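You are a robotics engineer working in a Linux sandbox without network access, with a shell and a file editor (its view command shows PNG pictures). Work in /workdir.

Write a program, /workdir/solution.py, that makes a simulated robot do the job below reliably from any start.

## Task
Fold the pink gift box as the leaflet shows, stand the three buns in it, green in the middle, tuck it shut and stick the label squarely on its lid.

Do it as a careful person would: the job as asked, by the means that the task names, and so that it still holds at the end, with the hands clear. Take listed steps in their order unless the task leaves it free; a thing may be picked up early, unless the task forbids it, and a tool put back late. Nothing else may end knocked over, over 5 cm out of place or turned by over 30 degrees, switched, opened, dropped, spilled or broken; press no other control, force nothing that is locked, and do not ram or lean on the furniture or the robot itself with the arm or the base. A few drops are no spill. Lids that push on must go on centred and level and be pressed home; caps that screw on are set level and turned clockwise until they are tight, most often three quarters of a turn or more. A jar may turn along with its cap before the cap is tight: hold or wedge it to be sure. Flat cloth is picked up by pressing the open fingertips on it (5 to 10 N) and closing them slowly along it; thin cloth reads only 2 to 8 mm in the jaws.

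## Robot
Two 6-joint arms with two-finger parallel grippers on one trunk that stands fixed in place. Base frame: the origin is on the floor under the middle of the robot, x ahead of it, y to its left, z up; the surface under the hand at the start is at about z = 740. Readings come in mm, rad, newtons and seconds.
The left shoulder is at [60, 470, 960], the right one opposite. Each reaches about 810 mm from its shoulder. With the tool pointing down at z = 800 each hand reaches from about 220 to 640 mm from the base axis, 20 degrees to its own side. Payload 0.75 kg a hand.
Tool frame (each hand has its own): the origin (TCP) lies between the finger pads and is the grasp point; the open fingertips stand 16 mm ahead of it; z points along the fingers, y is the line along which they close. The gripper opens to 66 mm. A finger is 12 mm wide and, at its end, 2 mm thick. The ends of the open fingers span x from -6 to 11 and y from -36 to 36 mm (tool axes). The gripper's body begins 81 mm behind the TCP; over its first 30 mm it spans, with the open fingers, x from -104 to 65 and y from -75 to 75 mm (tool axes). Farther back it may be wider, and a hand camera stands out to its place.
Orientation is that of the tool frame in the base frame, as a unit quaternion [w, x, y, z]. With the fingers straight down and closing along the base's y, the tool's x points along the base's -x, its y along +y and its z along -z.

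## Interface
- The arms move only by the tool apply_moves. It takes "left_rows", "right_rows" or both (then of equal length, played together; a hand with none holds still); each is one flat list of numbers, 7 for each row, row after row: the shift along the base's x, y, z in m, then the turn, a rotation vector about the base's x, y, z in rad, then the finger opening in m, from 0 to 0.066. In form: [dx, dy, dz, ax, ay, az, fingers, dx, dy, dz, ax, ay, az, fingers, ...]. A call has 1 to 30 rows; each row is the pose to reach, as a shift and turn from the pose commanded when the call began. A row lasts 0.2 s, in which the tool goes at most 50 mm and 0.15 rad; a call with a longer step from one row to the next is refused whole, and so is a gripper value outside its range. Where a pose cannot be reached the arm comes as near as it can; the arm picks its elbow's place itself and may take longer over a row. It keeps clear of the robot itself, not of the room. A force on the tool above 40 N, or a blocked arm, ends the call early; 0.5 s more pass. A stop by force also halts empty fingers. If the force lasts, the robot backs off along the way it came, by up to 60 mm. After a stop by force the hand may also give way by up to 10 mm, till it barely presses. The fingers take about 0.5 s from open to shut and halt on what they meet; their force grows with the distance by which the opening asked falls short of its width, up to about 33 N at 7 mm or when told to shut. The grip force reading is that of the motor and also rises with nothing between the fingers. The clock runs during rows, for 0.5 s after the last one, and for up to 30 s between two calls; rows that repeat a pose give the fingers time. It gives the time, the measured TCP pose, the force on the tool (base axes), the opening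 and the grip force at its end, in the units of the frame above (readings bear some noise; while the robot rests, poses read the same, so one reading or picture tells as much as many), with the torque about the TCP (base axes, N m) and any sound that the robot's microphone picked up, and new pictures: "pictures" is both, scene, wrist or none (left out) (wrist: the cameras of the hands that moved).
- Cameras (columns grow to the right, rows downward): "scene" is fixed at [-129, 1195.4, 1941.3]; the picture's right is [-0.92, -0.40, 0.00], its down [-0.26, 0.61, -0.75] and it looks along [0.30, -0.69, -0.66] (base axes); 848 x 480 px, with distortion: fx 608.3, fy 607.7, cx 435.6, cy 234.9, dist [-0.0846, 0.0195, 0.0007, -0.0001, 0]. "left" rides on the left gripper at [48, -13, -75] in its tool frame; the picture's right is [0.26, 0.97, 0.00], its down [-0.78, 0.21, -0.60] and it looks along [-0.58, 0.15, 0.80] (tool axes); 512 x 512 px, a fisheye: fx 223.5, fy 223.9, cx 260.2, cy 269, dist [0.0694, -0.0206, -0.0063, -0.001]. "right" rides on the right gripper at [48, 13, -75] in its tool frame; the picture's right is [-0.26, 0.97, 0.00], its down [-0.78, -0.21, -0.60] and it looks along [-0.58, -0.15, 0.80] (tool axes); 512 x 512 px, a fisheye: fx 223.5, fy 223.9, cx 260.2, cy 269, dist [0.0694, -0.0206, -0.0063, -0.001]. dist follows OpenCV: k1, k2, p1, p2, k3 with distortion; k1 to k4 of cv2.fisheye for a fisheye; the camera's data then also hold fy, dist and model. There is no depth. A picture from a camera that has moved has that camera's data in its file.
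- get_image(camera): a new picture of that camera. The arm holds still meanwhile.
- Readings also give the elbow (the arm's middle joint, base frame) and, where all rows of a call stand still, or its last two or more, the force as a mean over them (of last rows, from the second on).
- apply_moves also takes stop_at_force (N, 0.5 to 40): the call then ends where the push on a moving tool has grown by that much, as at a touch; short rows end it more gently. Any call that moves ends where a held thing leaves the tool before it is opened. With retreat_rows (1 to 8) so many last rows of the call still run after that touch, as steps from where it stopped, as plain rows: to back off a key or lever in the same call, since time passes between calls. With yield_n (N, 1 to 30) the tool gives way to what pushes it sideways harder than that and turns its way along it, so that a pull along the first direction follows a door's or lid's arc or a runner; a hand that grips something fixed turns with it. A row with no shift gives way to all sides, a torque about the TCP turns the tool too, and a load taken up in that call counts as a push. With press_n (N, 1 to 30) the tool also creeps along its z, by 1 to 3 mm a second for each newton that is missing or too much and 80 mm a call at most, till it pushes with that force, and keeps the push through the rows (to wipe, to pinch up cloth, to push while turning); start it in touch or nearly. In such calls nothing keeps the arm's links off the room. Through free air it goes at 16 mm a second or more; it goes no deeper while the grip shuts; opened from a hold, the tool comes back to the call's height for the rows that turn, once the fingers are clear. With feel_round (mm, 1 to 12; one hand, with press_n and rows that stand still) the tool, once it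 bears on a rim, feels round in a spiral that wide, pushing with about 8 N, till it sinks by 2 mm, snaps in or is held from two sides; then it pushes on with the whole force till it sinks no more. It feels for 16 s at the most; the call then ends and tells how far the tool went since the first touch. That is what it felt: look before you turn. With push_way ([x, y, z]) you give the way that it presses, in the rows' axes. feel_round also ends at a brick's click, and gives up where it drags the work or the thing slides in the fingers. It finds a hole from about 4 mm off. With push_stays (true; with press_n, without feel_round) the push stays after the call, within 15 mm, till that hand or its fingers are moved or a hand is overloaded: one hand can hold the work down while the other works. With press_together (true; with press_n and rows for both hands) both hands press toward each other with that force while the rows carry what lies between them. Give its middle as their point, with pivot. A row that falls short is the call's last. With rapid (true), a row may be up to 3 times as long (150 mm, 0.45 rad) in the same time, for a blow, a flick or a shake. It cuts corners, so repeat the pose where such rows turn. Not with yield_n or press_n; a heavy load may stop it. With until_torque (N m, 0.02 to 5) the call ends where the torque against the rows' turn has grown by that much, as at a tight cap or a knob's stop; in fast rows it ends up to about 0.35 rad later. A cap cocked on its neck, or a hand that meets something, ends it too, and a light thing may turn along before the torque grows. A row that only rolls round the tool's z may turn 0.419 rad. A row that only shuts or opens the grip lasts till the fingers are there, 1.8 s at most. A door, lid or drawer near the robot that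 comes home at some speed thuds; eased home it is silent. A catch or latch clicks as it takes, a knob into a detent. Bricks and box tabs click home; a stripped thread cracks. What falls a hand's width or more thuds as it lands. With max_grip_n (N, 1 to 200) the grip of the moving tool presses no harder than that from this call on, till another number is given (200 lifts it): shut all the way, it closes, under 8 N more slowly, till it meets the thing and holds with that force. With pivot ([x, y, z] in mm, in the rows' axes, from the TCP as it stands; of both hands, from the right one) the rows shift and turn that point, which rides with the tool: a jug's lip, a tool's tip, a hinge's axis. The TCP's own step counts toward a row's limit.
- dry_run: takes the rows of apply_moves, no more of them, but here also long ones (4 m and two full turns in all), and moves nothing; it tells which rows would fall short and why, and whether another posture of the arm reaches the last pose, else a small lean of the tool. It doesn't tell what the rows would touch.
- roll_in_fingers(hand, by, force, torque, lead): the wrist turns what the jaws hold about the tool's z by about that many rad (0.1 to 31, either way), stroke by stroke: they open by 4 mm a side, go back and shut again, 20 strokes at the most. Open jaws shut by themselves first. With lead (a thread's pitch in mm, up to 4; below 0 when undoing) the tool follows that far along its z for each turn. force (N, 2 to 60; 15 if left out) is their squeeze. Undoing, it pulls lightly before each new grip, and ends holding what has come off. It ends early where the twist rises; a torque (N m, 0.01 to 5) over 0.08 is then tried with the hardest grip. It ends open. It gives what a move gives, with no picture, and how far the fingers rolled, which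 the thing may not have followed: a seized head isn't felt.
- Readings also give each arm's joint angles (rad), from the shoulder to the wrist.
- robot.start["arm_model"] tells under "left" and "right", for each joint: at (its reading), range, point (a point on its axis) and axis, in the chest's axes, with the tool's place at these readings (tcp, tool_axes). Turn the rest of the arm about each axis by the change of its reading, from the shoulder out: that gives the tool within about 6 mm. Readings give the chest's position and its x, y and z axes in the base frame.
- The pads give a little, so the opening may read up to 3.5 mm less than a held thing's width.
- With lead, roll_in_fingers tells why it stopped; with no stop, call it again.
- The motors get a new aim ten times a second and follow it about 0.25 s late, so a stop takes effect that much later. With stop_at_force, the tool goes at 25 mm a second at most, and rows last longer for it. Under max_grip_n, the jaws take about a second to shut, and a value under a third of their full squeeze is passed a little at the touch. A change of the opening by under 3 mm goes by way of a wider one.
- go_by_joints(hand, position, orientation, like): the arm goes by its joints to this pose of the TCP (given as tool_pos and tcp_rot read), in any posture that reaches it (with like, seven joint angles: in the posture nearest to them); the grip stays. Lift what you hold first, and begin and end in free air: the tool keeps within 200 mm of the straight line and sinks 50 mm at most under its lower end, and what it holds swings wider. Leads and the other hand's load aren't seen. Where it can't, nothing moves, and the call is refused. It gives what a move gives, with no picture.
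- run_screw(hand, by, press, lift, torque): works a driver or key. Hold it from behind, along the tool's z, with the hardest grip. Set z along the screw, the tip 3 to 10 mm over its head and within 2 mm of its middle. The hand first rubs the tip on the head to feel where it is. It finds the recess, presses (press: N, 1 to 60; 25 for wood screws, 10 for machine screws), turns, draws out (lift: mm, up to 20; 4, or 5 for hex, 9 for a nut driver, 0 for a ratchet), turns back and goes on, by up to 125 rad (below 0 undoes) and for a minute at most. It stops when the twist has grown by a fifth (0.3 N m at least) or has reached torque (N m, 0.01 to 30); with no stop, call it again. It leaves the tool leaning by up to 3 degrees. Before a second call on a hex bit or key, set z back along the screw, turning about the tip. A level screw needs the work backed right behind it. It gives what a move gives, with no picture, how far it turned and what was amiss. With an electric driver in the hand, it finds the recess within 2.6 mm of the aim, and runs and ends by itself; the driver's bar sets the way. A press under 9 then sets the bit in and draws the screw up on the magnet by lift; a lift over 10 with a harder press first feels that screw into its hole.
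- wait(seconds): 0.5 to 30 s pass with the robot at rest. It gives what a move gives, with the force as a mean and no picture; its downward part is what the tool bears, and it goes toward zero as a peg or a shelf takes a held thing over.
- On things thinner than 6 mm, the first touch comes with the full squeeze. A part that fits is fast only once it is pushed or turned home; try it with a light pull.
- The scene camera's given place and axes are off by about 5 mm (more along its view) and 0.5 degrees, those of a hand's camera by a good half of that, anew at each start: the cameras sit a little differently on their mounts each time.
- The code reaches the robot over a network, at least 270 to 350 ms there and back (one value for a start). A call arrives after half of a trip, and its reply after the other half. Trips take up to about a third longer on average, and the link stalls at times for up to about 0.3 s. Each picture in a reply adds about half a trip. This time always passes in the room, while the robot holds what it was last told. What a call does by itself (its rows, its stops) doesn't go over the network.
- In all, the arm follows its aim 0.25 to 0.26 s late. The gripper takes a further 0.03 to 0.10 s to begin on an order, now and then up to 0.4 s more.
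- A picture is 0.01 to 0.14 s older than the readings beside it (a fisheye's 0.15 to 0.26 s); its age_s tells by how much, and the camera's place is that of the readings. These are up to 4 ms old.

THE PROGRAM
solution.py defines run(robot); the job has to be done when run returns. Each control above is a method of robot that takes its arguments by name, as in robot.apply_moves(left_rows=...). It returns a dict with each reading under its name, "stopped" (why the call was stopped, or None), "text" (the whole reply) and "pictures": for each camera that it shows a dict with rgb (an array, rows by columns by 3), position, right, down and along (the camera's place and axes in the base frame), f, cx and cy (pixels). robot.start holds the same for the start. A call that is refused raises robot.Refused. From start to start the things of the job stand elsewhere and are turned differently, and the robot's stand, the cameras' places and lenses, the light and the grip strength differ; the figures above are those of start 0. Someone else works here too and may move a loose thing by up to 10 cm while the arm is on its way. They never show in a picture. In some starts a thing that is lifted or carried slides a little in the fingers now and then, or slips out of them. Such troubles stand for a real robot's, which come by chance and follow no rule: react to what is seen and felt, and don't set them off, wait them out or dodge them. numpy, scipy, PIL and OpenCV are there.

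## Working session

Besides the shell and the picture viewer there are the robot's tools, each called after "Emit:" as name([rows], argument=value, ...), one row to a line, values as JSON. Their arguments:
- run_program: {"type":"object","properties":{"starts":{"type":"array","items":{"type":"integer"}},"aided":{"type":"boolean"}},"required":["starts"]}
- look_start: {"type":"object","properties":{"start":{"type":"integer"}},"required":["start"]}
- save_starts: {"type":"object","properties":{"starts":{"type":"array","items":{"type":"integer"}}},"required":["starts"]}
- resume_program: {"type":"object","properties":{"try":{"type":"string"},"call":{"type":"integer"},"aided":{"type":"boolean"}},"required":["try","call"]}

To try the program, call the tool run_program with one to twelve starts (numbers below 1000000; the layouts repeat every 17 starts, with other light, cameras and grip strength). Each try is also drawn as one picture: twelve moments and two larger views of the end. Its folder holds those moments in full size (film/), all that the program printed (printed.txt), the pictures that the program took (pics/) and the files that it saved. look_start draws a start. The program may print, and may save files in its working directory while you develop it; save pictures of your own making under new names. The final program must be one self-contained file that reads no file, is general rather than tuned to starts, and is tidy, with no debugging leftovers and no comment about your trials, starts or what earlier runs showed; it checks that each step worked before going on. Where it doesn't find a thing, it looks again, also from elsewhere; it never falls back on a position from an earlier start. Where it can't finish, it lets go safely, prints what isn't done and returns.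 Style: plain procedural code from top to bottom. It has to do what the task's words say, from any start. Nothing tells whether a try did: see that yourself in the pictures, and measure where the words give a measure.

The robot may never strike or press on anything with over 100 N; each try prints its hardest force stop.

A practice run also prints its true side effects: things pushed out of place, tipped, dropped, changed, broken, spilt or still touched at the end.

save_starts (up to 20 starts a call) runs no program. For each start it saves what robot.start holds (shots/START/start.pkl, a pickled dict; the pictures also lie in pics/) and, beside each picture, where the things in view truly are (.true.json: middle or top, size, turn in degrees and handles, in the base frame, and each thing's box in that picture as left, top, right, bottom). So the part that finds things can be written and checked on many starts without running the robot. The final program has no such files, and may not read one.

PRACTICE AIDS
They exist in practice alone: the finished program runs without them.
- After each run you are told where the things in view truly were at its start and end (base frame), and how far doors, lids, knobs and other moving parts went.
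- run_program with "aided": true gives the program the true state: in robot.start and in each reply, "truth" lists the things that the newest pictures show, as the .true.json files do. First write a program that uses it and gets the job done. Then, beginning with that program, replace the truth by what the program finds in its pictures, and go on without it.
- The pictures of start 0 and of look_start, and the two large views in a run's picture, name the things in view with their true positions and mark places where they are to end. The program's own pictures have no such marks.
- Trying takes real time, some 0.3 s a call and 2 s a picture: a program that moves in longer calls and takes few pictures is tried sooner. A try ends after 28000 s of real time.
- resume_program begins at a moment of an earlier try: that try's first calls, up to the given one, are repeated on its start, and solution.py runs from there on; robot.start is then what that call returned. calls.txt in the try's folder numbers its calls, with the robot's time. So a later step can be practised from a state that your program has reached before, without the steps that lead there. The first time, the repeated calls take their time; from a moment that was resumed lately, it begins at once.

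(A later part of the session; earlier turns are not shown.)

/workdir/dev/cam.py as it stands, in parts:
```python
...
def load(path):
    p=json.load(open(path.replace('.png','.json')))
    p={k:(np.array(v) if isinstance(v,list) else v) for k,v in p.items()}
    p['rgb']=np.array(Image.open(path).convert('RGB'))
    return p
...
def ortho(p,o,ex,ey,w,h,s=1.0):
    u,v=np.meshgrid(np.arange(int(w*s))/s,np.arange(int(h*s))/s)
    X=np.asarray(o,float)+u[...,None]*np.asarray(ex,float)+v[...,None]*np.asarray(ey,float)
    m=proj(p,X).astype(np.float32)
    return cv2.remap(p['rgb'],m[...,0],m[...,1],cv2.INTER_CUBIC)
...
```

View /workdir/pics/leaf.png

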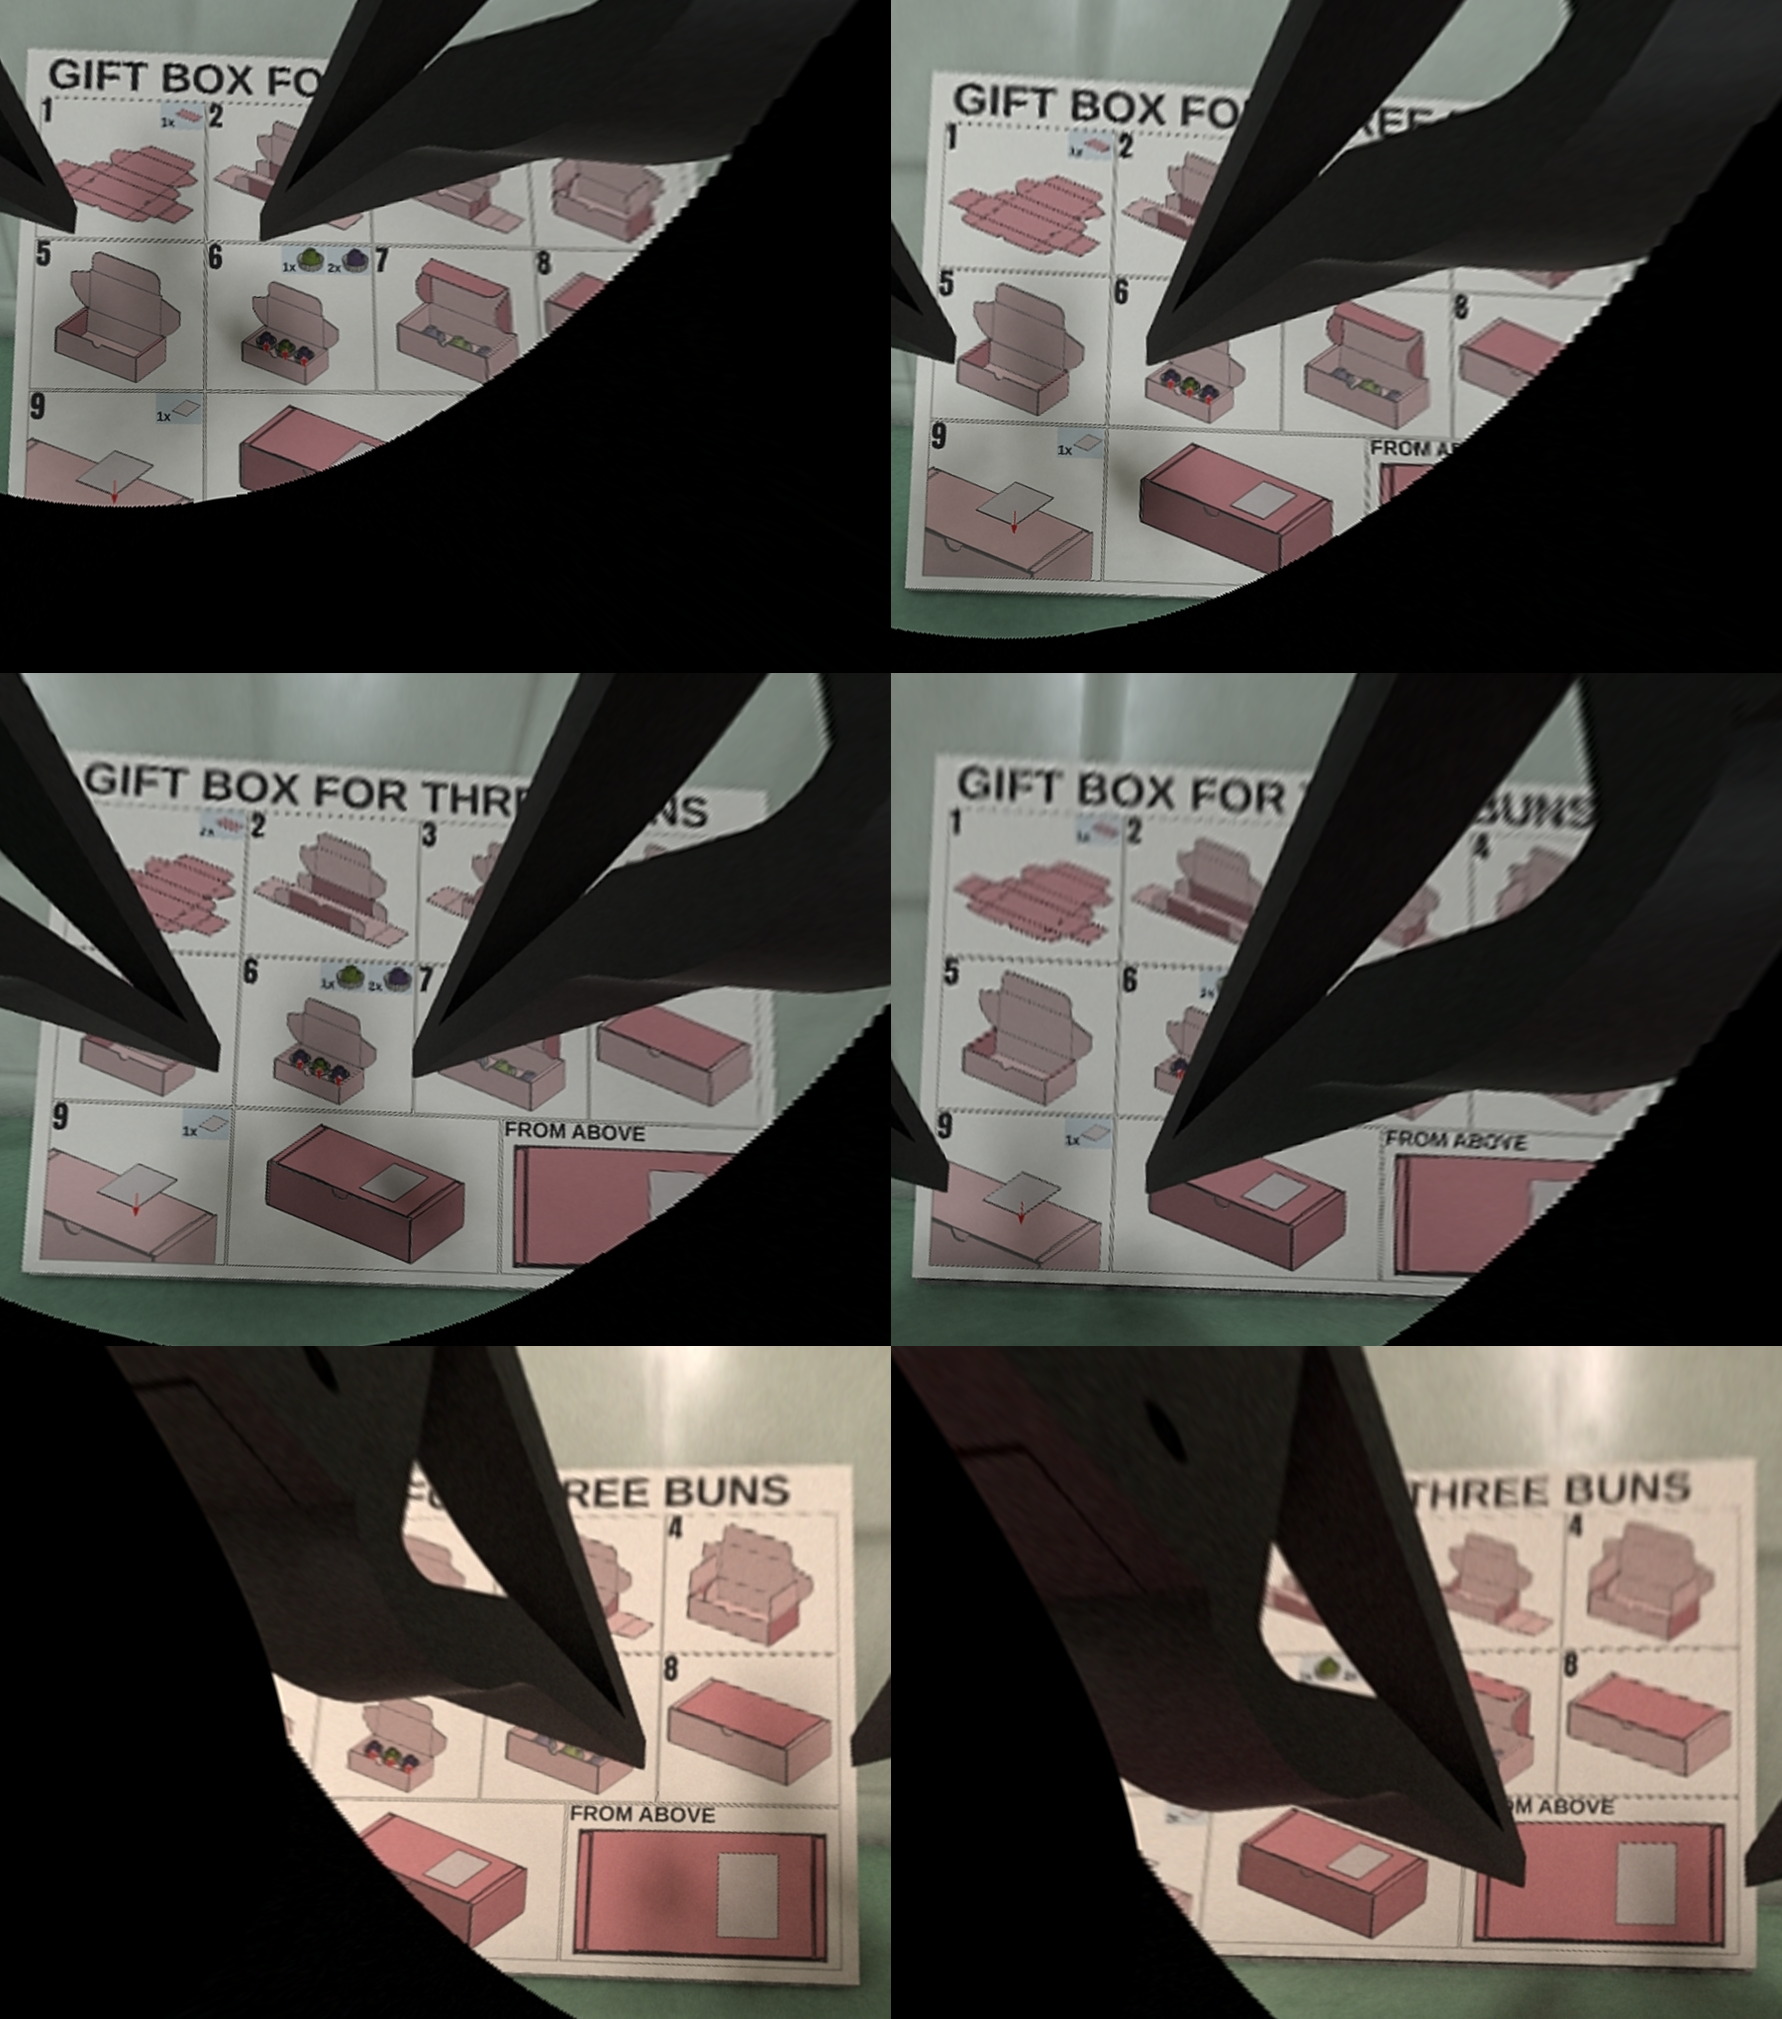

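```bash
cd /workdir/dev; cat > v2.py <<'EOF'
from cam import *
d='../runs/002_start13/pics/'
W=Image.new('RGB',(1536,512+760))
for i,f in enumerate(['024_left','025_left','001_right']):
    W.paste(Image.open(d+f+'.png'),(512*i,0))
p=load(d+'025_left.png')
W.paste(Image.fromarray(ortho(p,[680,240,743],[0,-1,0],[-1,0,0],500,500,1.5)),(0,512))
p=load(d+'000_scene.png')
W.paste(Image.fromarray(ortho(p,[680,240,743],[0,-1,0],[-1,0,0],500,500,1.5)),(768,512))
W.save('../pics/a.png')
EOF
python3 v2.py; python3 -c "
from PIL import Image
print(Image.open('../runs/002_start13/film/01_2s.png').size)"
```

```text
(640, 400)
```

View /workdir/pics/a.png

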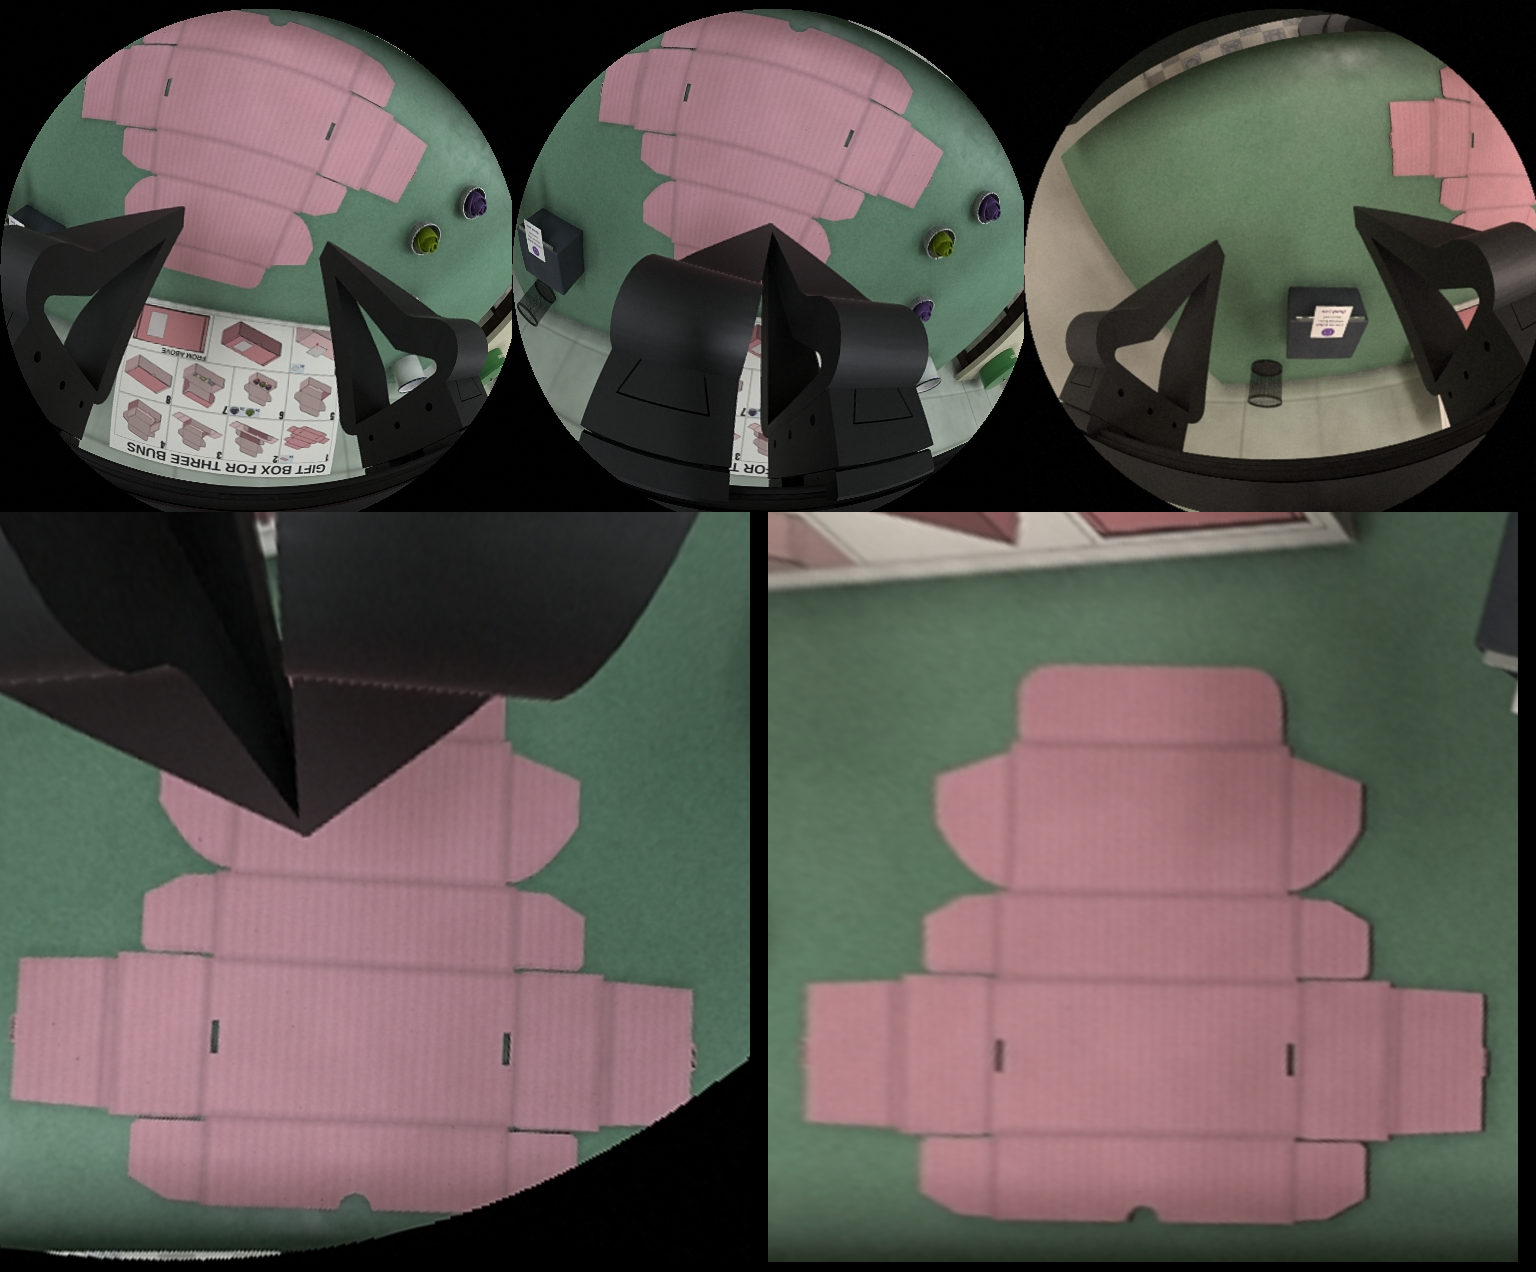

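```bash
cd /workdir/dev && cat > kin.py <<'EOF'
import numpy as np, cv2, pickle, time, os
from scipy.spatial.transform import Rotation as Rot
from scipy.optimize import least_squares
HANDS=('left','right')
SIDE={'left':1,'right':-1}
DOWN=np.array([[-1.,0,0],[0,1,0],[0,0,-1]])
UPPER=np.hypot(300,59.55); KNEE=np.arctan2(59.55,300); FORE=300.; HAND=199.7
LO=np.array([-3.05,-1.81,0.25,-3.05,-1.83,-3.05]); HI=np.array([3.05,1.22,3.1,3.05,2.19,3.05])
def Rx(a): c,s=np.cos(a),np.sin(a); return np.array([[1,0,0],[0,c,-s],[0,s,c]])
def Ry(a): c,s=np.cos(a),np.sin(a); return np.array([[c,0,s],[0,1,0],[-s,0,c]])
def Rz(a): c,s=np.cos(a),np.sin(a); return np.array([[c,-s,0],[s,c,0],[0,0,1]])
def rx(a): return Rx(np.radians(a))
def ry(a): return Ry(np.radians(a))
def rz(a): return Rz(np.radians(a))
def qmat(q): return Rot.from_quat([q[1],q[2],q[3],q[0]]).as_matrix()
def rv(R): return Rot.from_matrix(R).as_rotvec()
def mat(v): return cv2.Rodrigues(np.asarray(v,float))[0]
def unit(v): v=np.asarray(v,float); return v/np.linalg.norm(v)
def chain(h,q):
    s=-SIDE[h]; o=np.array([60.,-470*s,960])
    A=Rz(s*q[0]); B=A@Ry(q[1]); e=o+B@[59.55,0,300]; C=B@Ry(q[2]); w=e+C[:,2]*FORE
    D=C@Rz(s*q[3]); E=D@Ry(q[4]); F=E@Rz(s*q[5])
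    return w+F[:,2]*HAND,F,np.array([o,o,e,w,w,w]),np.array([s*A[:,2],B[:,1],C[:,1],s*C[:,2],D[:,1],s*E[:,2]])
def fk(h,q): return chain(h,q)[:2]
def jac(h,q,pt=None):
    p,R,O,A=chain(h,q)
    return np.vstack([np.cross(A,(p if pt is None else pt)-O).T,A.T])
def ik(h,p,R,near=None):
    s=-SIDE[h]; w=np.asarray(p,float)-R[:,2]*HAND-[60,-470*s,960]
    r=np.hypot(w[0],w[1]); c=(w@w-UPPER**2-FORE**2)/(2*UPPER*FORE)
    if abs(c)>1: return None
    b=np.arccos(c); a=np.arctan2(r,w[2])-np.arctan2(FORE*np.sin(b),UPPER+FORE*c)
    y=np.arctan2(w[1],w[0]); M=(Rz(y)@Ry(a+b)).T@R
    best=None
    for f in (1,-1):
        q=np.array([s*y,a-KNEE,b+KNEE,s*np.arctan2(f*M[1,2],f*M[0,2]),f*np.arccos(np.clip(M[2,2],-1,1)),s*np.arctan2(f*M[2,1],-f*M[2,0])])
        if near is None: best=q; break
        if best is None or np.abs(q-near).max()<np.abs(best-near).max(): best=q
    return best if (best>LO).all() and (best<HI).all() else None
def aim(az,tilt,roll=0):
    """Fingers lean by tilt from straight down toward azimuth az; roll 0 has the camera below the fingers."""
    return rz(az)@ry(-tilt)@DOWN@rz(roll)
EOF
python3 -c "
from kin import *
for s in range(5):
  d=pickle.load(open(f'../shots/{s}/start.pkl','rb'))
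  for h in HANDS:
    m=d['arm_model'][h]; q=np.delete(m['at'],2); p,R=fk(h,q)
    print(np.round(p-[0,0,960]-m['tcp'],2),np.round(np.abs(R.T-m['tool_axes']).max(),4), np.round(p-d[h+'_tool_pos'],2), np.round(ik(h,d[h+'_tool_pos'],qmat(d[h+'_tcp_rot']))-q,4), np.round(np.delete(d[h+'_joint angles'],2)-q,4))
"
cat > lib1.py <<'EOF'
S={}
def read(h):
    r=S['last']; return np.array(r[h+'_tool_pos'],float),qmat(r[h+'_tcp_rot'])
def init(robot):
    S['robot']=robot; S['last']=robot.start
    for h in HANDS:
        p,R=read(h); S[h]=[p,R,min(66.,robot.start[h+'_finger_gap'])]
    S['log']=[dict(robot.start,cmd={h:list(S[h]) for h in HANDS})]
def path_ok(h,p0,R0,p1,R1):
    q=ik(h,p0,R0); w=rv(R1@R0.T)
    for t in np.linspace(0,1,25):
        n=ik(h,p0+(p1-p0)*t,mat(w*t)@R0)
        if n is None or np.abs(n-q).max()>0.35 or n[2]<0.5 or n[4]<0.3: return False
        q=n
    return True
def go(left=None,right=None,v=30,hold=2,**kw):
    W={h:w for h,w in (('left',left),('right',right)) if w is not None}
    n=1
    for h,(p,R,g) in W.items():
        n=max(n,int(np.ceil(np.linalg.norm(np.array(p)-S[h][0])/v)),int(np.ceil(np.linalg.norm(rv(R@S[h][1].T))/0.14)))
    a={}
    for h,(p,R,g) in W.items():
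        d=(np.array(p)-S[h][0])/1000; w=rv(R@S[h][1].T)
        a[h+'_rows']=[float(x) for i in list(range(1,n+1))+[n]*hold for x in (*(d*i/n),*(w*i/n),g/1000)]
    r=S['robot'].apply_moves(**a,**kw)
    for h,(p,R,g) in W.items(): S[h]=[np.array(p,float),R,g]
    S['last']=r; S['log'].append(dict(r,cmd={h:list(S[h]) for h in HANDS}))
    if r['stopped'] or not r['text'].startswith('time_s'): print(r['text'])
    return r
def dump(): pickle.dump(S['log'],open('log.pkl','wb'))
EOF
cat > e2.py <<'EOF'
def run(robot):
    init(robot); rng=np.random.default_rng(1); t0=time.time(); print(os.getcwd())
    park={h:(np.array([330,420.*SIDE[h],1000]),DOWN,66) for h in HANDS}
    go(**park,pictures='both')
    for h in HANDS:
        s=SIDE[h]; n=0
        while n<36:
            p=np.array([rng.uniform(230,480),s*rng.uniform(-60,230),rng.uniform(850,960)])
            R=aim(-s*rng.uniform(-20,150),rng.uniform(0,55),rng.uniform(-170,170))
            c=p+R@[48,-13*s,-75]; d=unit(np.array([370,0,740])-c)
            if d@R@[-0.35,0.1*s,0.93]<0.85 or not path_ok(h,*S[h][:2],p,R): continue
            go(**{h:(p,R,66)},pictures='wrist'); n+=1
        while not path_ok(h,*S[h][:2],*park[h][:2]):
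            q=ik(h,*S[h][:2]); q=q+(ik(h,*park[h][:2])-q)*0.3; go(**{h:(*fk(h,q),66)})
        go(**{h:park[h]})
    for g in (40,20,0): go(**{h:(park[h][0],DOWN,g) for h in HANDS},hold=5,pictures='wrist')
    dump(); print('real',time.time()-t0)
EOF
cat kin.py lib1.py e2.py > ../solution.py
```

```text
[-0.1   0.02  0.06] 0.0008 [-0.   -0.08  0.06] [-0.0001 -0.0002  0.0004 -0.0001 -0.0003  0.0002] [ 0.0009 -0.0004  0.0009 -0.0004  0.0005  0.0003]
[-0.02  0.01  0.06] 0.0007 [-0.12  0.11  0.06] [ 0.0004 -0.0006  0.0011 -0.0016 -0.001  -0.0003] [-0.0009 -0.0004  0.001  -0.0005 -0.0001 -0.0005]
[-0.06 -0.04  0.06] 0.0008 [-0.06 -0.04  0.06] [-0.0005  0.0001  0.0001  0.0006 -0.0001  0.0003] [-0.0004  0.     -0.0003  0.0002  0.0002 -0.0003]
[-0.12 -0.01  0.05] 0.0009 [-0.22 -0.01 -0.05] [ 0.0002  0.0013 -0.0023 -0.0013  0.0018  0.0015] [-0.0014 -0.0009  0.0001  0.0011 -0.0003 -0.001 ]
[-0.03  0.04  0.  ] 0.0008 [ 0.07  0.14 -0.2 ] [ 0.0001 -0.0006  0.      0.0005 -0.0004  0.0014] [ 0.001  -0.0008  0.0002 -0.0002  0.001   0.0003]
[-0.12  0.01  0.07] 0.0009 [-0.32  0.11  0.07] [ 0.0004  0.0007 -0.0009 -0.0026  0.0007  0.0028] [-0.0002  0.0011 -0.0007 -0.0009  0.0004 -0.0004]
[-0.05  0.01  0.05] 0.0009 [-0.15 -0.09  0.05] [-0.0005 -0.0005  0.0007  0.     -0.0014 -0.0008] [-0.0004  0.0003  0.0004  0.0005 -0.0003  0.0002]
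[-0.06 -0.05 -0.04] 0.0008 [-0.26  0.05 -0.14] [-0.0003  0.0016 -0.0033 -0.0006  0.0023 -0.0004] [-0.0009  0.0003 -0.0005  0.0011 -0.0001  0.0009]
[-0.12  0.02 -0.04] 0.0009 [-0.02 -0.08  0.26] [-0.0007 -0.0007  0.0018  0.001  -0.0021 -0.0008] [ 0.0008 -0.0002  0.0009  0.0005  0.      0.0007]
[-0.12  0.06  0.05] 0.0008 [-0.12  0.16 -0.05] [ 0.0001 -0.0008  0.0012 -0.0011 -0.0008  0.002 ] [ 0.0004  0.0011  0.0001 -0.0007  0.0005  0.0004]
```

Emit:
run_program(starts=[13,9,1,12], aided=true)

```text
start 13: the program ran to its end; ended at 286 s after 78 calls; force stops 0; side effects: none; picture: runs/003_start13/film.png
truly, at the start (base frame, mm): pink gift box middle [329.0, -10.0, 741.0], turned -91.0 degrees; purple cased bun middle [317.0, 340.0, 759.0], turned -96.0 degrees; green cased bun middle [407.0, 286.0, 759.0], turned -58.0 degrees; purple cased bun middle [541.0, 355.0, 759.0], turned 31.0 degrees; order label middle [541.0, -348.0, 815.0], turned -105.0 degrees; pink gift box right outer wall middle [327.0, -142.0, 741.0], turned to -0.0 degrees (shut 90.0, open 0.0); pink gift box back wall middle [410.0, -12.0, 741.0], turned to -0.0 degrees (shut 90.0, open 0.0); pink gift box right back ear middle [406.0, -134.0, 741.0], turned to 0.0 degrees (shut 90.0, open 0.0); pink gift box right wall top middle [326.0, -175.0, 741.0], turned to -0.0 degrees (shut 90.0, open 0.0); pink gift box front wall middle [249.0, -8.0, 741.0], turned to 0.0 degrees (shut 90.0, open 0.0); pink gift box right front ear middle [248.0, -131.0, 741.0], turned to -0.0 degrees (shut 90.0, open 0.0); pink gift box right inner wall middle [325.0, -206.0, 741.0], turned to -0.0 degrees (shut 90.0, open 0.0); pink gift box right lid wing middle [487.0, -126.0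, 741.0], turned to 0.0 degrees (shut 90.0, open 0.0); pink gift box lid middle [489.0, -13.0, 741.0], turned to -0.0 degrees (shut 90.0, open 0.0); pink gift box left back ear middle [411.0, 111.0, 741.0], turned to 0.0 degrees (shut 90.0, open 0.0); pink gift box left outer wall middle [332.0, 123.0, 741.0], turned to -0.0 degrees (shut 90.0, open 0.0)
truly, at the end (base frame, mm): pink gift box middle [329.0, -10.0, 741.0], turned -91.0 degrees; purple cased bun middle [317.0, 340.0, 759.0], turned -96.0 degrees; green cased bun middle [407.0, 286.0, 759.0], turned -58.0 degrees; purple cased bun middle [541.0, 355.0, 759.0], turned 31.0 degrees; order label middle [541.0, -348.0, 815.0], turned -105.0 degrees; pink gift box right inner wall middle [325.0, -206.0, 741.0], turned to -0.0 degrees (shut 90.0, open 0.0); label feeder middle [587.0, -360.0, 777.0], turned -105.0 degrees; pink gift box left inner wall middle [333.0, 186.0, 741.0], turned to -0.0 degrees (shut 90.0, open 0.0); pink gift box right wall top middle [326.0, -175.0, 741.0], turned to -0.0 degrees (shut 90.0, open 0.0); pink gift box left wall top middle [333.0, 155.0, 741.0], turned to -0.0 degrees (shut 90.0, open 0.0); pink gift box right outer wall middle [327.0, -142.0, 741.0], turned to -0.0 degrees (shut 90.0, open 0.0); pink gift box right back ear middle [406.0, -134.0, 741.0], turned to 0.0 degrees (shut 90.0, open 0.0); pink gift box left outer wall middle [332.0, 123.0, 741.0], turned to -0.0 degrees (shut 90.0, open 0.0); pink gift box right front ear middle [248.0, -131.0, 741.0], turned to -0.0 degrees (shut 90.0, open 0.0); pink gift box left front ear middle [253.0, 114.0, 741.0], turned to -0.0 degrees (shut 90.0, open 0.0); pink gift box left back ear middle [411.0, 111.0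, 741.0], turned to 0.0 degrees (shut 90.0, open 0.0)
truly, parts that move: pink gift box right outer wall turns from 90 (shut) to 0 (open) degrees: -0 at the start, -0 to -0 on the way, -0 at the end; pink gift box back wall turns from 90 (shut) to 0 (open) degrees: -0 at the start, -0 to -0 on the way, -0 at the end; pink gift box right back ear turns from 90 (shut) to 0 (open) degrees: 0 at the start, 0 to 0 on the way, 0 at the end; pink gift box right wall top turns from 90 (shut) to 0 (open) degrees: -0 at the start, -0 to -0 on the way, -0 at the end; pink gift box front wall turns from 90 (shut) to 0 (open) degrees: 0 at the start, 0 to 0 on the way, 0 at the end; pink gift box right front ear turns from 90 (shut) to 0 (open) degrees: -0 at the start, -0 to -0 on the way, -0 at the end; pink gift box right inner wall turns from 90 (shut) to 0 (open) degrees: -0 at the start, -0 to -0 on the way, -0 at the end; pink gift box right lid wing turns from 90 (shut) to 0 (open) degrees: 0 at the start, 0 to 0 on the way, 0 at the end
/workdir/runs/003_start13
real 252.45039224624634

start 9: the program ran to its end; ended at 284 s after 78 calls; force stops 0; side effects: none; picture: runs/003_start9/film.png
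truly, at the start (base frame, mm): pink gift box middle [351.0, 5.0, 741.0], turned -90.0 degrees; purple cased bun middle [291.0, 362.0, 759.0], turned -103.0 degrees; green cased bun middle [383.0, 335.0, 759.0], turned -61.0 degrees; purple cased bun middle [547.0, 235.0, 759.0], turned 18.0 degrees; order label middle [438.0, -392.0, 815.0], turned -74.0 degrees; pink gift box right outer wall middle [351.0, -127.0, 741.0], turned to -0.0 degrees (shut 90.0, open 0.0); pink gift box right front ear middle [272.0, -117.0, 741.0], turned to -0.0 degrees (shut 90.0, open 0.0); pink gift box right wall top middle [351.0, -160.0, 741.0], turned to -0.0 degrees (shut 90.0, open 0.0); pink gift box right back ear middle [430.0, -117.0, 741.0], turned to 0.0 degrees (shut 90.0, open 0.0); pink gift box front wall middle [271.0, 5.0, 741.0], turned to 0.0 degrees (shut 90.0, open 0.0); pink gift box right inner wall middle [351.0, -191.0, 741.0], turned to -0.0 degrees (shut 90.0, open 0.0); pink gift box back wall middle [432.0, 5.0, 741.0], turned to -0.0 degrees (shut 90.0, open 0.0); pink gift box right lid wing middle [511.0, -108.0, 741.0], turned to 0.0 degrees (shut 90.0, open 0.0); pink gift box lid middle [510.0, 5.0, 741.0], turned to -0.0 degrees (shut 90.0, open 0.0); pink gift box left inner wall middle [351.0, 202.0, 741.0], turned to -0.0 degrees (shut 90.0, open 0.0); pink gift box left outer wall middle [351.0, 138.0, 741.0], turned to -0.0 degrees (shut 90.0, open 0.0)
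truly, at the end (base frame, mm): pink gift box middle [351.0, 5.0, 741.0], turned -90.0 degrees; purple cased bun middle [291.0, 362.0, 759.0], turned -103.0 degrees; green cased bun middle [383.0, 335.0, 759.0], turned -61.0 degrees; purple cased bun middle [547.0, 235.0, 759.0], turned 18.0 degrees; order label middle [438.0, -392.0, 815.0], turned -74.0 degrees; label feeder middle [484.0, -379.0, 777.0], turned -74.0 degrees; pink gift box left inner wall middle [351.0, 202.0, 741.0], turned to -0.0 degrees (shut 90.0, open 0.0); pink gift box right inner wall middle [351.0, -191.0, 741.0], turned to -0.0 degrees (shut 90.0, open 0.0); pink gift box left wall top middle [351.0, 170.0, 741.0], turned to -0.0 degrees (shut 90.0, open 0.0); pink gift box right wall top middle [351.0, -160.0, 741.0], turned to -0.0 degrees (shut 90.0, open 0.0); pink gift box left outer wall middle [351.0, 138.0, 741.0], turned to -0.0 degrees (shut 90.0, open 0.0); pink gift box right outer wall middle [351.0, -127.0, 741.0], turned to -0.0 degrees (shut 90.0, open 0.0); pink gift box left front ear middle [272.0, 128.0, 741.0], turned to -0.0 degrees (shut 90.0, open 0.0); pink gift box right front ear middle [272.0, -117.0, 741.0], turned to -0.0 degrees (shut 90.0, open 0.0); pink gift box left back ear middle [430.0, 128.0, 741.0], turned to 0.0 degrees (shut 90.0, open 0.0); pink gift box right back ear middle [430.0, -117.0, 741.0], turned to 0.0 degrees (shut 90.0, open 0.0)
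truly, parts that move: pink gift box right outer wall turns from 90 (shut) to 0 (open) degrees: -0 at the start, -0 to -0 on the way, -0 at the end; pink gift box right front ear turns from 90 (shut) to 0 (open) degrees: -0 at the start, -0 to -0 on the way, -0 at the end; pink gift box right wall top turns from 90 (shut) to 0 (open) degrees: -0 at the start, -0 to -0 on the way, -0 at the end; pink gift box right back ear turns from 90 (shut) to 0 (open) degrees: 0 at the start, 0 to 0 on the way, 0 at the end; pink gift box front wall turns from 90 (shut) to 0 (open) degrees: 0 at the start, 0 to 0 on the way, 0 at the end; pink gift box right inner wall turns from 90 (shut) to 0 (open) degrees: -0 at the start, -0 to -0 on the way, -0 at the end; pink gift box back wall turns from 90 (shut) to 0 (open) degrees: -0 at the start, -0 to -0 on the way, -0 at the end; pink gift box right lid wing turns from 90 (shut) to 0 (open) degrees: 0 at the start, 0 to 0 on the way, 0 at the end
/workdir/runs/003_start9
real 247.96321272850037

start 1: the program ran to its end; ended at 282 s after 78 calls; force stops 0; side effects: none; picture: runs/003_start1/film.png
truly, at the start (base frame, mm): pink gift box middle [357.0, -48.0, 741.0], turned -89.0 degrees; purple cased bun middle [260.0, 358.0, 759.0], turned -86.0 degrees; green cased bun middle [447.0, 227.0, 759.0], turned -66.0 degrees; purple cased bun middle [426.0, 346.0, 759.0], turned 41.0 degrees; order label middle [495.0, -322.0, 815.0], turned -100.0 degrees; pink gift box front wall middle [277.0, -50.0, 741.0], turned to 0.0 degrees (shut 90.0, open 0.0); pink gift box left inner wall middle [352.0, 148.0, 741.0], turned to -0.0 degrees (shut 90.0, open 0.0); pink gift box right outer wall middle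 [360.0, -181.0, 741.0], turned to -0.0 degrees (shut 90.0, open 0.0); pink gift box back wall middle [438.0, -46.0, 741.0], turned to -0.0 degrees (shut 90.0, open 0.0); pink gift box right front ear middle [281.0, -173.0, 741.0], turned to -0.0 degrees (shut 90.0, open 0.0); pink gift box left wall top middle [353.0, 116.0, 741.0], turned to -0.0 degrees (shut 90.0, open 0.0); pink gift box right back ear middle [439.0, -169.0, 741.0], turned to 0.0 degrees (shut 90.0, open 0.0); pink gift box right wall top middle [361.0, -213.0, 741.0], turned to -0.0 degrees (shut 90.0, open 0.0); pink gift box left outer wall middle [354.0, 84.0, 741.0], turned to -0.0 degrees (shut 90.0, open 0.0); pink gift box right inner wall middle [362.0, -245.0, 741.0], turned to -0.0 degrees (shut 90.0, open 0.0); pink gift box left front ear middle [275.0, 72.0, 741.0], turned to -0.0 degrees (shut 90.0, open 0.0)
truly, at the end (base frame, mm): pink gift box middle [357.0, -48.0, 741.0], turned -89.0 degrees; purple cased bun middle [260.0, 358.0, 759.0], turned -86.0 degrees; green cased bun middle [447.0, 227.0, 759.0], turned -66.0 degrees; purple cased bun middle [426.0, 346.0, 759.0], turned 41.0 degrees; order label middle [495.0, -322.0, 815.0], turned -100.0 degrees; pink gift box right inner wall middle [362.0, -245.0, 741.0], turned to -0.0 degrees (shut 90.0, open 0.0); label feeder middle [542.0, -331.0, 777.0], turned -100.0 degrees; pink gift box right wall top middle [361.0, -213.0, 741.0], turned to -0.0 degrees (shut 90.0, open 0.0); pink gift box right outer wall middle [360.0, -181.0, 741.0], turned to -0.0 degrees (shut 90.0, open 0.0); pink gift box right front ear middle [281.0, -173.0, 741.0], turned to -0.0 degrees (shut 90.0, open 0.0); pink gift box right back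 ear middle [439.0, -169.0, 741.0], turned to 0.0 degrees (shut 90.0, open 0.0); pink gift box left inner wall middle [352.0, 148.0, 741.0], turned to -0.0 degrees (shut 90.0, open 0.0); pink gift box left wall top middle [353.0, 116.0, 741.0], turned to -0.0 degrees (shut 90.0, open 0.0); pink gift box right lid wing middle [520.0, -158.0, 741.0], turned to 0.0 degrees (shut 90.0, open 0.0); pink gift box left outer wall middle [354.0, 84.0, 741.0], turned to -0.0 degrees (shut 90.0, open 0.0); pink gift box left front ear middle [275.0, 72.0, 741.0], turned to -0.0 degrees (shut 90.0, open 0.0)
truly, parts that move: pink gift box front wall turns from 90 (shut) to 0 (open) degrees: 0 at the start, 0 to 0 on the way, 0 at the end; pink gift box left inner wall turns from 90 (shut) to 0 (open) degrees: -0 at the start, -0 to -0 on the way, -0 at the end; pink gift box right outer wall turns from 90 (shut) to 0 (open) degrees: -0 at the start, -0 to -0 on the way, -0 at the end; pink gift box back wall turns from 90 (shut) to 0 (open) degrees: -0 at the start, -0 to -0 on the way, -0 at the end; pink gift box right front ear turns from 90 (shut) to 0 (open) degrees: -0 at the start, -0 to -0 on the way, -0 at the end; pink gift box left wall top turns from 90 (shut) to 0 (open) degrees: -0 at the start, -0 to -0 on the way, -0 at the end; pink gift box right back ear turns from 90 (shut) to 0 (open) degrees: 0 at the start, 0 to 0 on the way, 0 at the end; pink gift box right wall top turns from 90 (shut) to 0 (open) degrees: -0 at the start, -0 to -0 on the way, -0 at the end
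/workdir/runs/003_start1
real 249.96639847755432

start 12: the program ran to its end; ended at 278 s after 78 calls; force stops 0; side effects: none; picture: runs/003_start12/film.png
truly, at the start (base frame, mm): pink gift box middle [348.0, 46.0, 741.0], turned -92.0 degrees; purple cased bun middle [249.0, 354.0, 759.0], turned -103.0 degrees; green cased bun middle [384.0, 368.0, 759.0], turned -31.0 degrees; purple cased bun middle [484.0, 258.0, 759.0], turned 42.0 degrees; order label middle [466.0, -341.0, 815.0], turned -102.0 degrees; pink gift box back wall middle [429.0, 44.0, 741.0], turned to -0.0 degrees (shut 90.0, open 0.0); pink gift box right outer wall middle [343.0, -86.0, 741.0], turned to -0.0 degrees (shut 90.0, open 0.0); pink gift box front wall middle [268.0, 49.0, 741.0], turned to 0.0 degrees (shut 90.0, open 0.0); pink gift box right back ear middle [422.0, -79.0, 741.0], turned to 0.0 degrees (shut 90.0, open 0.0); pink gift box right front ear middle [264.0, -73.0, 741.0], turned to -0.0 degrees (shut 90.0, open 0.0); pink gift box right wall top middle [342.0, -118.0, 741.0], turned to -0.0 degrees (shut 90.0, open 0.0); pink gift box right inner wall middle [341.0, -150.0, 741.0], turned to -0.0 degrees (shut 90.0, open 0.0); pink gift box lid middle [507.0, 41.0, 741.0], turned to -0.0 degrees (shut 90.0, open 0.0); pink gift box right lid wing middle [503.0, -72.0, 741.0], turned to 0.0 degrees (shut 90.0, open 0.0); pink gift box left outer wall middle [353.0, 179.0, 741.0], turned to -0.0 degrees (shut 90.0, open 0.0); pink gift box left inner wall middle [355.0, 243.0, 741.0], turned to -0.0 degrees (shut 90.0, open 0.0)
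truly, at the end (base frame, mm): pink gift box middle [348.0, 46.0, 741.0], turned -92.0 degrees; purple cased bun middle [249.0, 354.0, 759.0], turned -103.0 degrees; green cased bun middle [384.0, 368.0, 759.0], turned -31.0 degrees; purple cased bun middle [484.0, 258.0, 759.0], turned 42.0 degrees; order label middle [466.0, -341.0, 815.0], turned -102.0 degrees; label feeder middle [513.0, -350.0, 777.0], turned -102.0 degrees; pink gift box left inner wall middle [355.0, 243.0, 741.0], turned to -0.0 degrees (shut 90.0, open 0.0); pink gift box left wall top middle [354.0, 211.0, 741.0], turned to -0.0 degrees (shut 90.0, open 0.0); pink gift box left outer wall middle [353.0, 179.0, 741.0], turned to -0.0 degrees (shut 90.0, open 0.0); pink gift box left front ear middle [273.0, 172.0, 741.0], turned to -0.0 degrees (shut 90.0, open 0.0); pink gift box left back ear middle [431.0, 166.0, 741.0], turned to 0.0 degrees (shut 90.0, open 0.0); pink gift box right inner wall middle [341.0, -150.0, 741.0], turned to -0.0 degrees (shut 90.0, open 0.0); pink gift box right wall top middle [342.0, -118.0, 741.0], turned to -0.0 degrees (shut 90.0, open 0.0); pink gift box left lid wing middle [512.0, 154.0, 741.0], turned to 0.0 degrees (shut 90.0, open 0.0); pink gift box right outer wall middle [343.0, -86.0, 741.0], turned to -0.0 degrees (shut 90.0, open 0.0); pink gift box right front ear middle [264.0, -73.0, 741.0], turned to -0.0 degrees (shut 90.0, open 0.0)
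truly, parts that move: pink gift box back wall turns from 90 (shut) to 0 (open) degrees: -0 at the start, -0 to -0 on the way, -0 at the end; pink gift box right outer wall turns from 90 (shut) to 0 (open) degrees: -0 at the start, -0 to -0 on the way, -0 at the end; pink gift box front wall turns from 90 (shut) to 0 (open) degrees: 0 at the start, 0 to 0 on the way, 0 at the end; pink gift box right back ear turns from 90 (shut) to 0 (open) degrees: 0 at the start, 0 to 0 on the way, 0 at the end; pink gift box right front ear turns from 90 (shut) to 0 (open) degrees: -0 at the start, -0 to -0 on the way, -0 at the end; pink gift box right wall top turns from 90 (shut) to 0 (open) degrees: -0 at the start, -0 to -0 on the way, -0 at the end; pink gift box right inner wall turns from 90 (shut) to 0 (open) degrees: -0 at the start, -0 to -0 on the way, -0 at the end; pink gift box lid turns from 90 (shut) to 0 (open) degrees: -0 at the start, -0 to -0 on the way, -0 at the end
/workdir/runs/003_start12
real 246.32714080810547
```

```bash
cd /workdir/dev; cat > a1.py <<'EOF'
from kin import *
np.set_printoptions(precision=2,suppress=True,linewidth=150)
for s in (13,9,1,12):
    L=pickle.load(open(f'../runs/003_start{s}/log.pkl','rb'))
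    for h in HANDS:
        Q=np.array([ik(h,*r['cmd'][h][:2]) for r in L]); M=np.array([np.delete(r[h+'_joint angles'],2) for r in L])
        D=np.diff(Q,axis=0); E=(M-Q)[1:]*1000
        out=[]
        for j in range(6):
            a=E[D[:,j]>0.15,j]; b=E[D[:,j]<-0.15,j]
            out.append('%5.1f/%5.1f(%.1f,%.1f)'%(np.median(a),np.median(b),a.std(),b.std()))
        print(s,h[0],*out)
from PIL import Image
L=pickle.load(open(f'../runs/003_start9/log.pkl','rb'))
W=Image.new('RGB',(1536,1024))
for i,k in enumerate([3,5,45]):
    im=list(L[k]['pictures'].values())[0]['rgb']; W.paste(Image.fromarray(im),(512*i,0)); W.paste(Image.fromarray(im[60:188,200:328]).resize((512,512),0),(512*i,512))
W.save('../pics/a.png')
EOF
python3 a1.py
```

```text
13 l  -6.1/  2.9(7.4,5.9)  -2.1/  2.1(9.1,10.1)  -1.6/  8.6(10.8,16.5)  -2.7/ 12.5(18.7,20.5)  -2.4/ 10.7(19.1,17.0)  -0.1/  0.1(25.6,19.6)
13 r  -8.2/ -4.4(4.9,7.0)   1.8/ 16.3(15.2,18.9) -19.3/-10.4(21.9,23.6)  23.2/ 17.3(28.0,41.0)  43.8/ 14.7(24.2,33.9) -21.5/ -7.1(40.4,32.1)
9 l  -5.0/  5.6(7.1,6.8)  -1.8/  1.8(10.3,10.0)  -2.2/ -1.1(11.2,18.5)  -8.7/  3.0(23.3,23.8)   9.7/ 15.1(20.4,14.6)   8.8/  0.9(24.0,27.0)
9 r  -8.9/ -4.5(4.9,6.3)   2.6/ 12.6(13.5,18.2) -18.6/-11.4(21.5,20.7)  19.2/ 19.3(27.0,39.3)  42.9/ 21.7(21.8,33.0) -17.7/ -0.8(37.0,30.4)
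1 l  -6.0/  1.2(6.9,5.6)  -2.2/  3.0(9.7,11.0)  -5.8/  5.5(9.8,16.8)  -4.0/ 12.3(20.0,23.7)   2.1/ 12.7(18.2,19.9)   4.3/  2.5(27.1,21.6)
1 r  -6.5/ -1.4(4.5,7.3)   1.8/ 15.8(16.2,18.2) -20.6/ -0.9(21.0,25.1)  21.2/ 18.0(30.7,42.7)  45.8/ 17.7(23.7,32.5) -22.6/ -3.1(41.3,34.6)
12 l  -6.0/  2.6(6.6,5.1)   0.8/  8.2(8.1,8.5)  -2.6/  4.4(6.7,14.7) -10.7/  4.5(18.0,20.8)   2.6/ 15.1(15.1,14.5)   5.1/  1.9(21.3,23.6)
12 r  -9.2/ -2.9(6.3,8.8)   1.8/ 12.6(17.0,19.2) -30.6/-16.4(23.0,26.5)  26.2/ 25.0(34.5,50.3)  59.8/ 28.7(25.6,35.6) -29.1/ -1.8(48.0,40.0)
```

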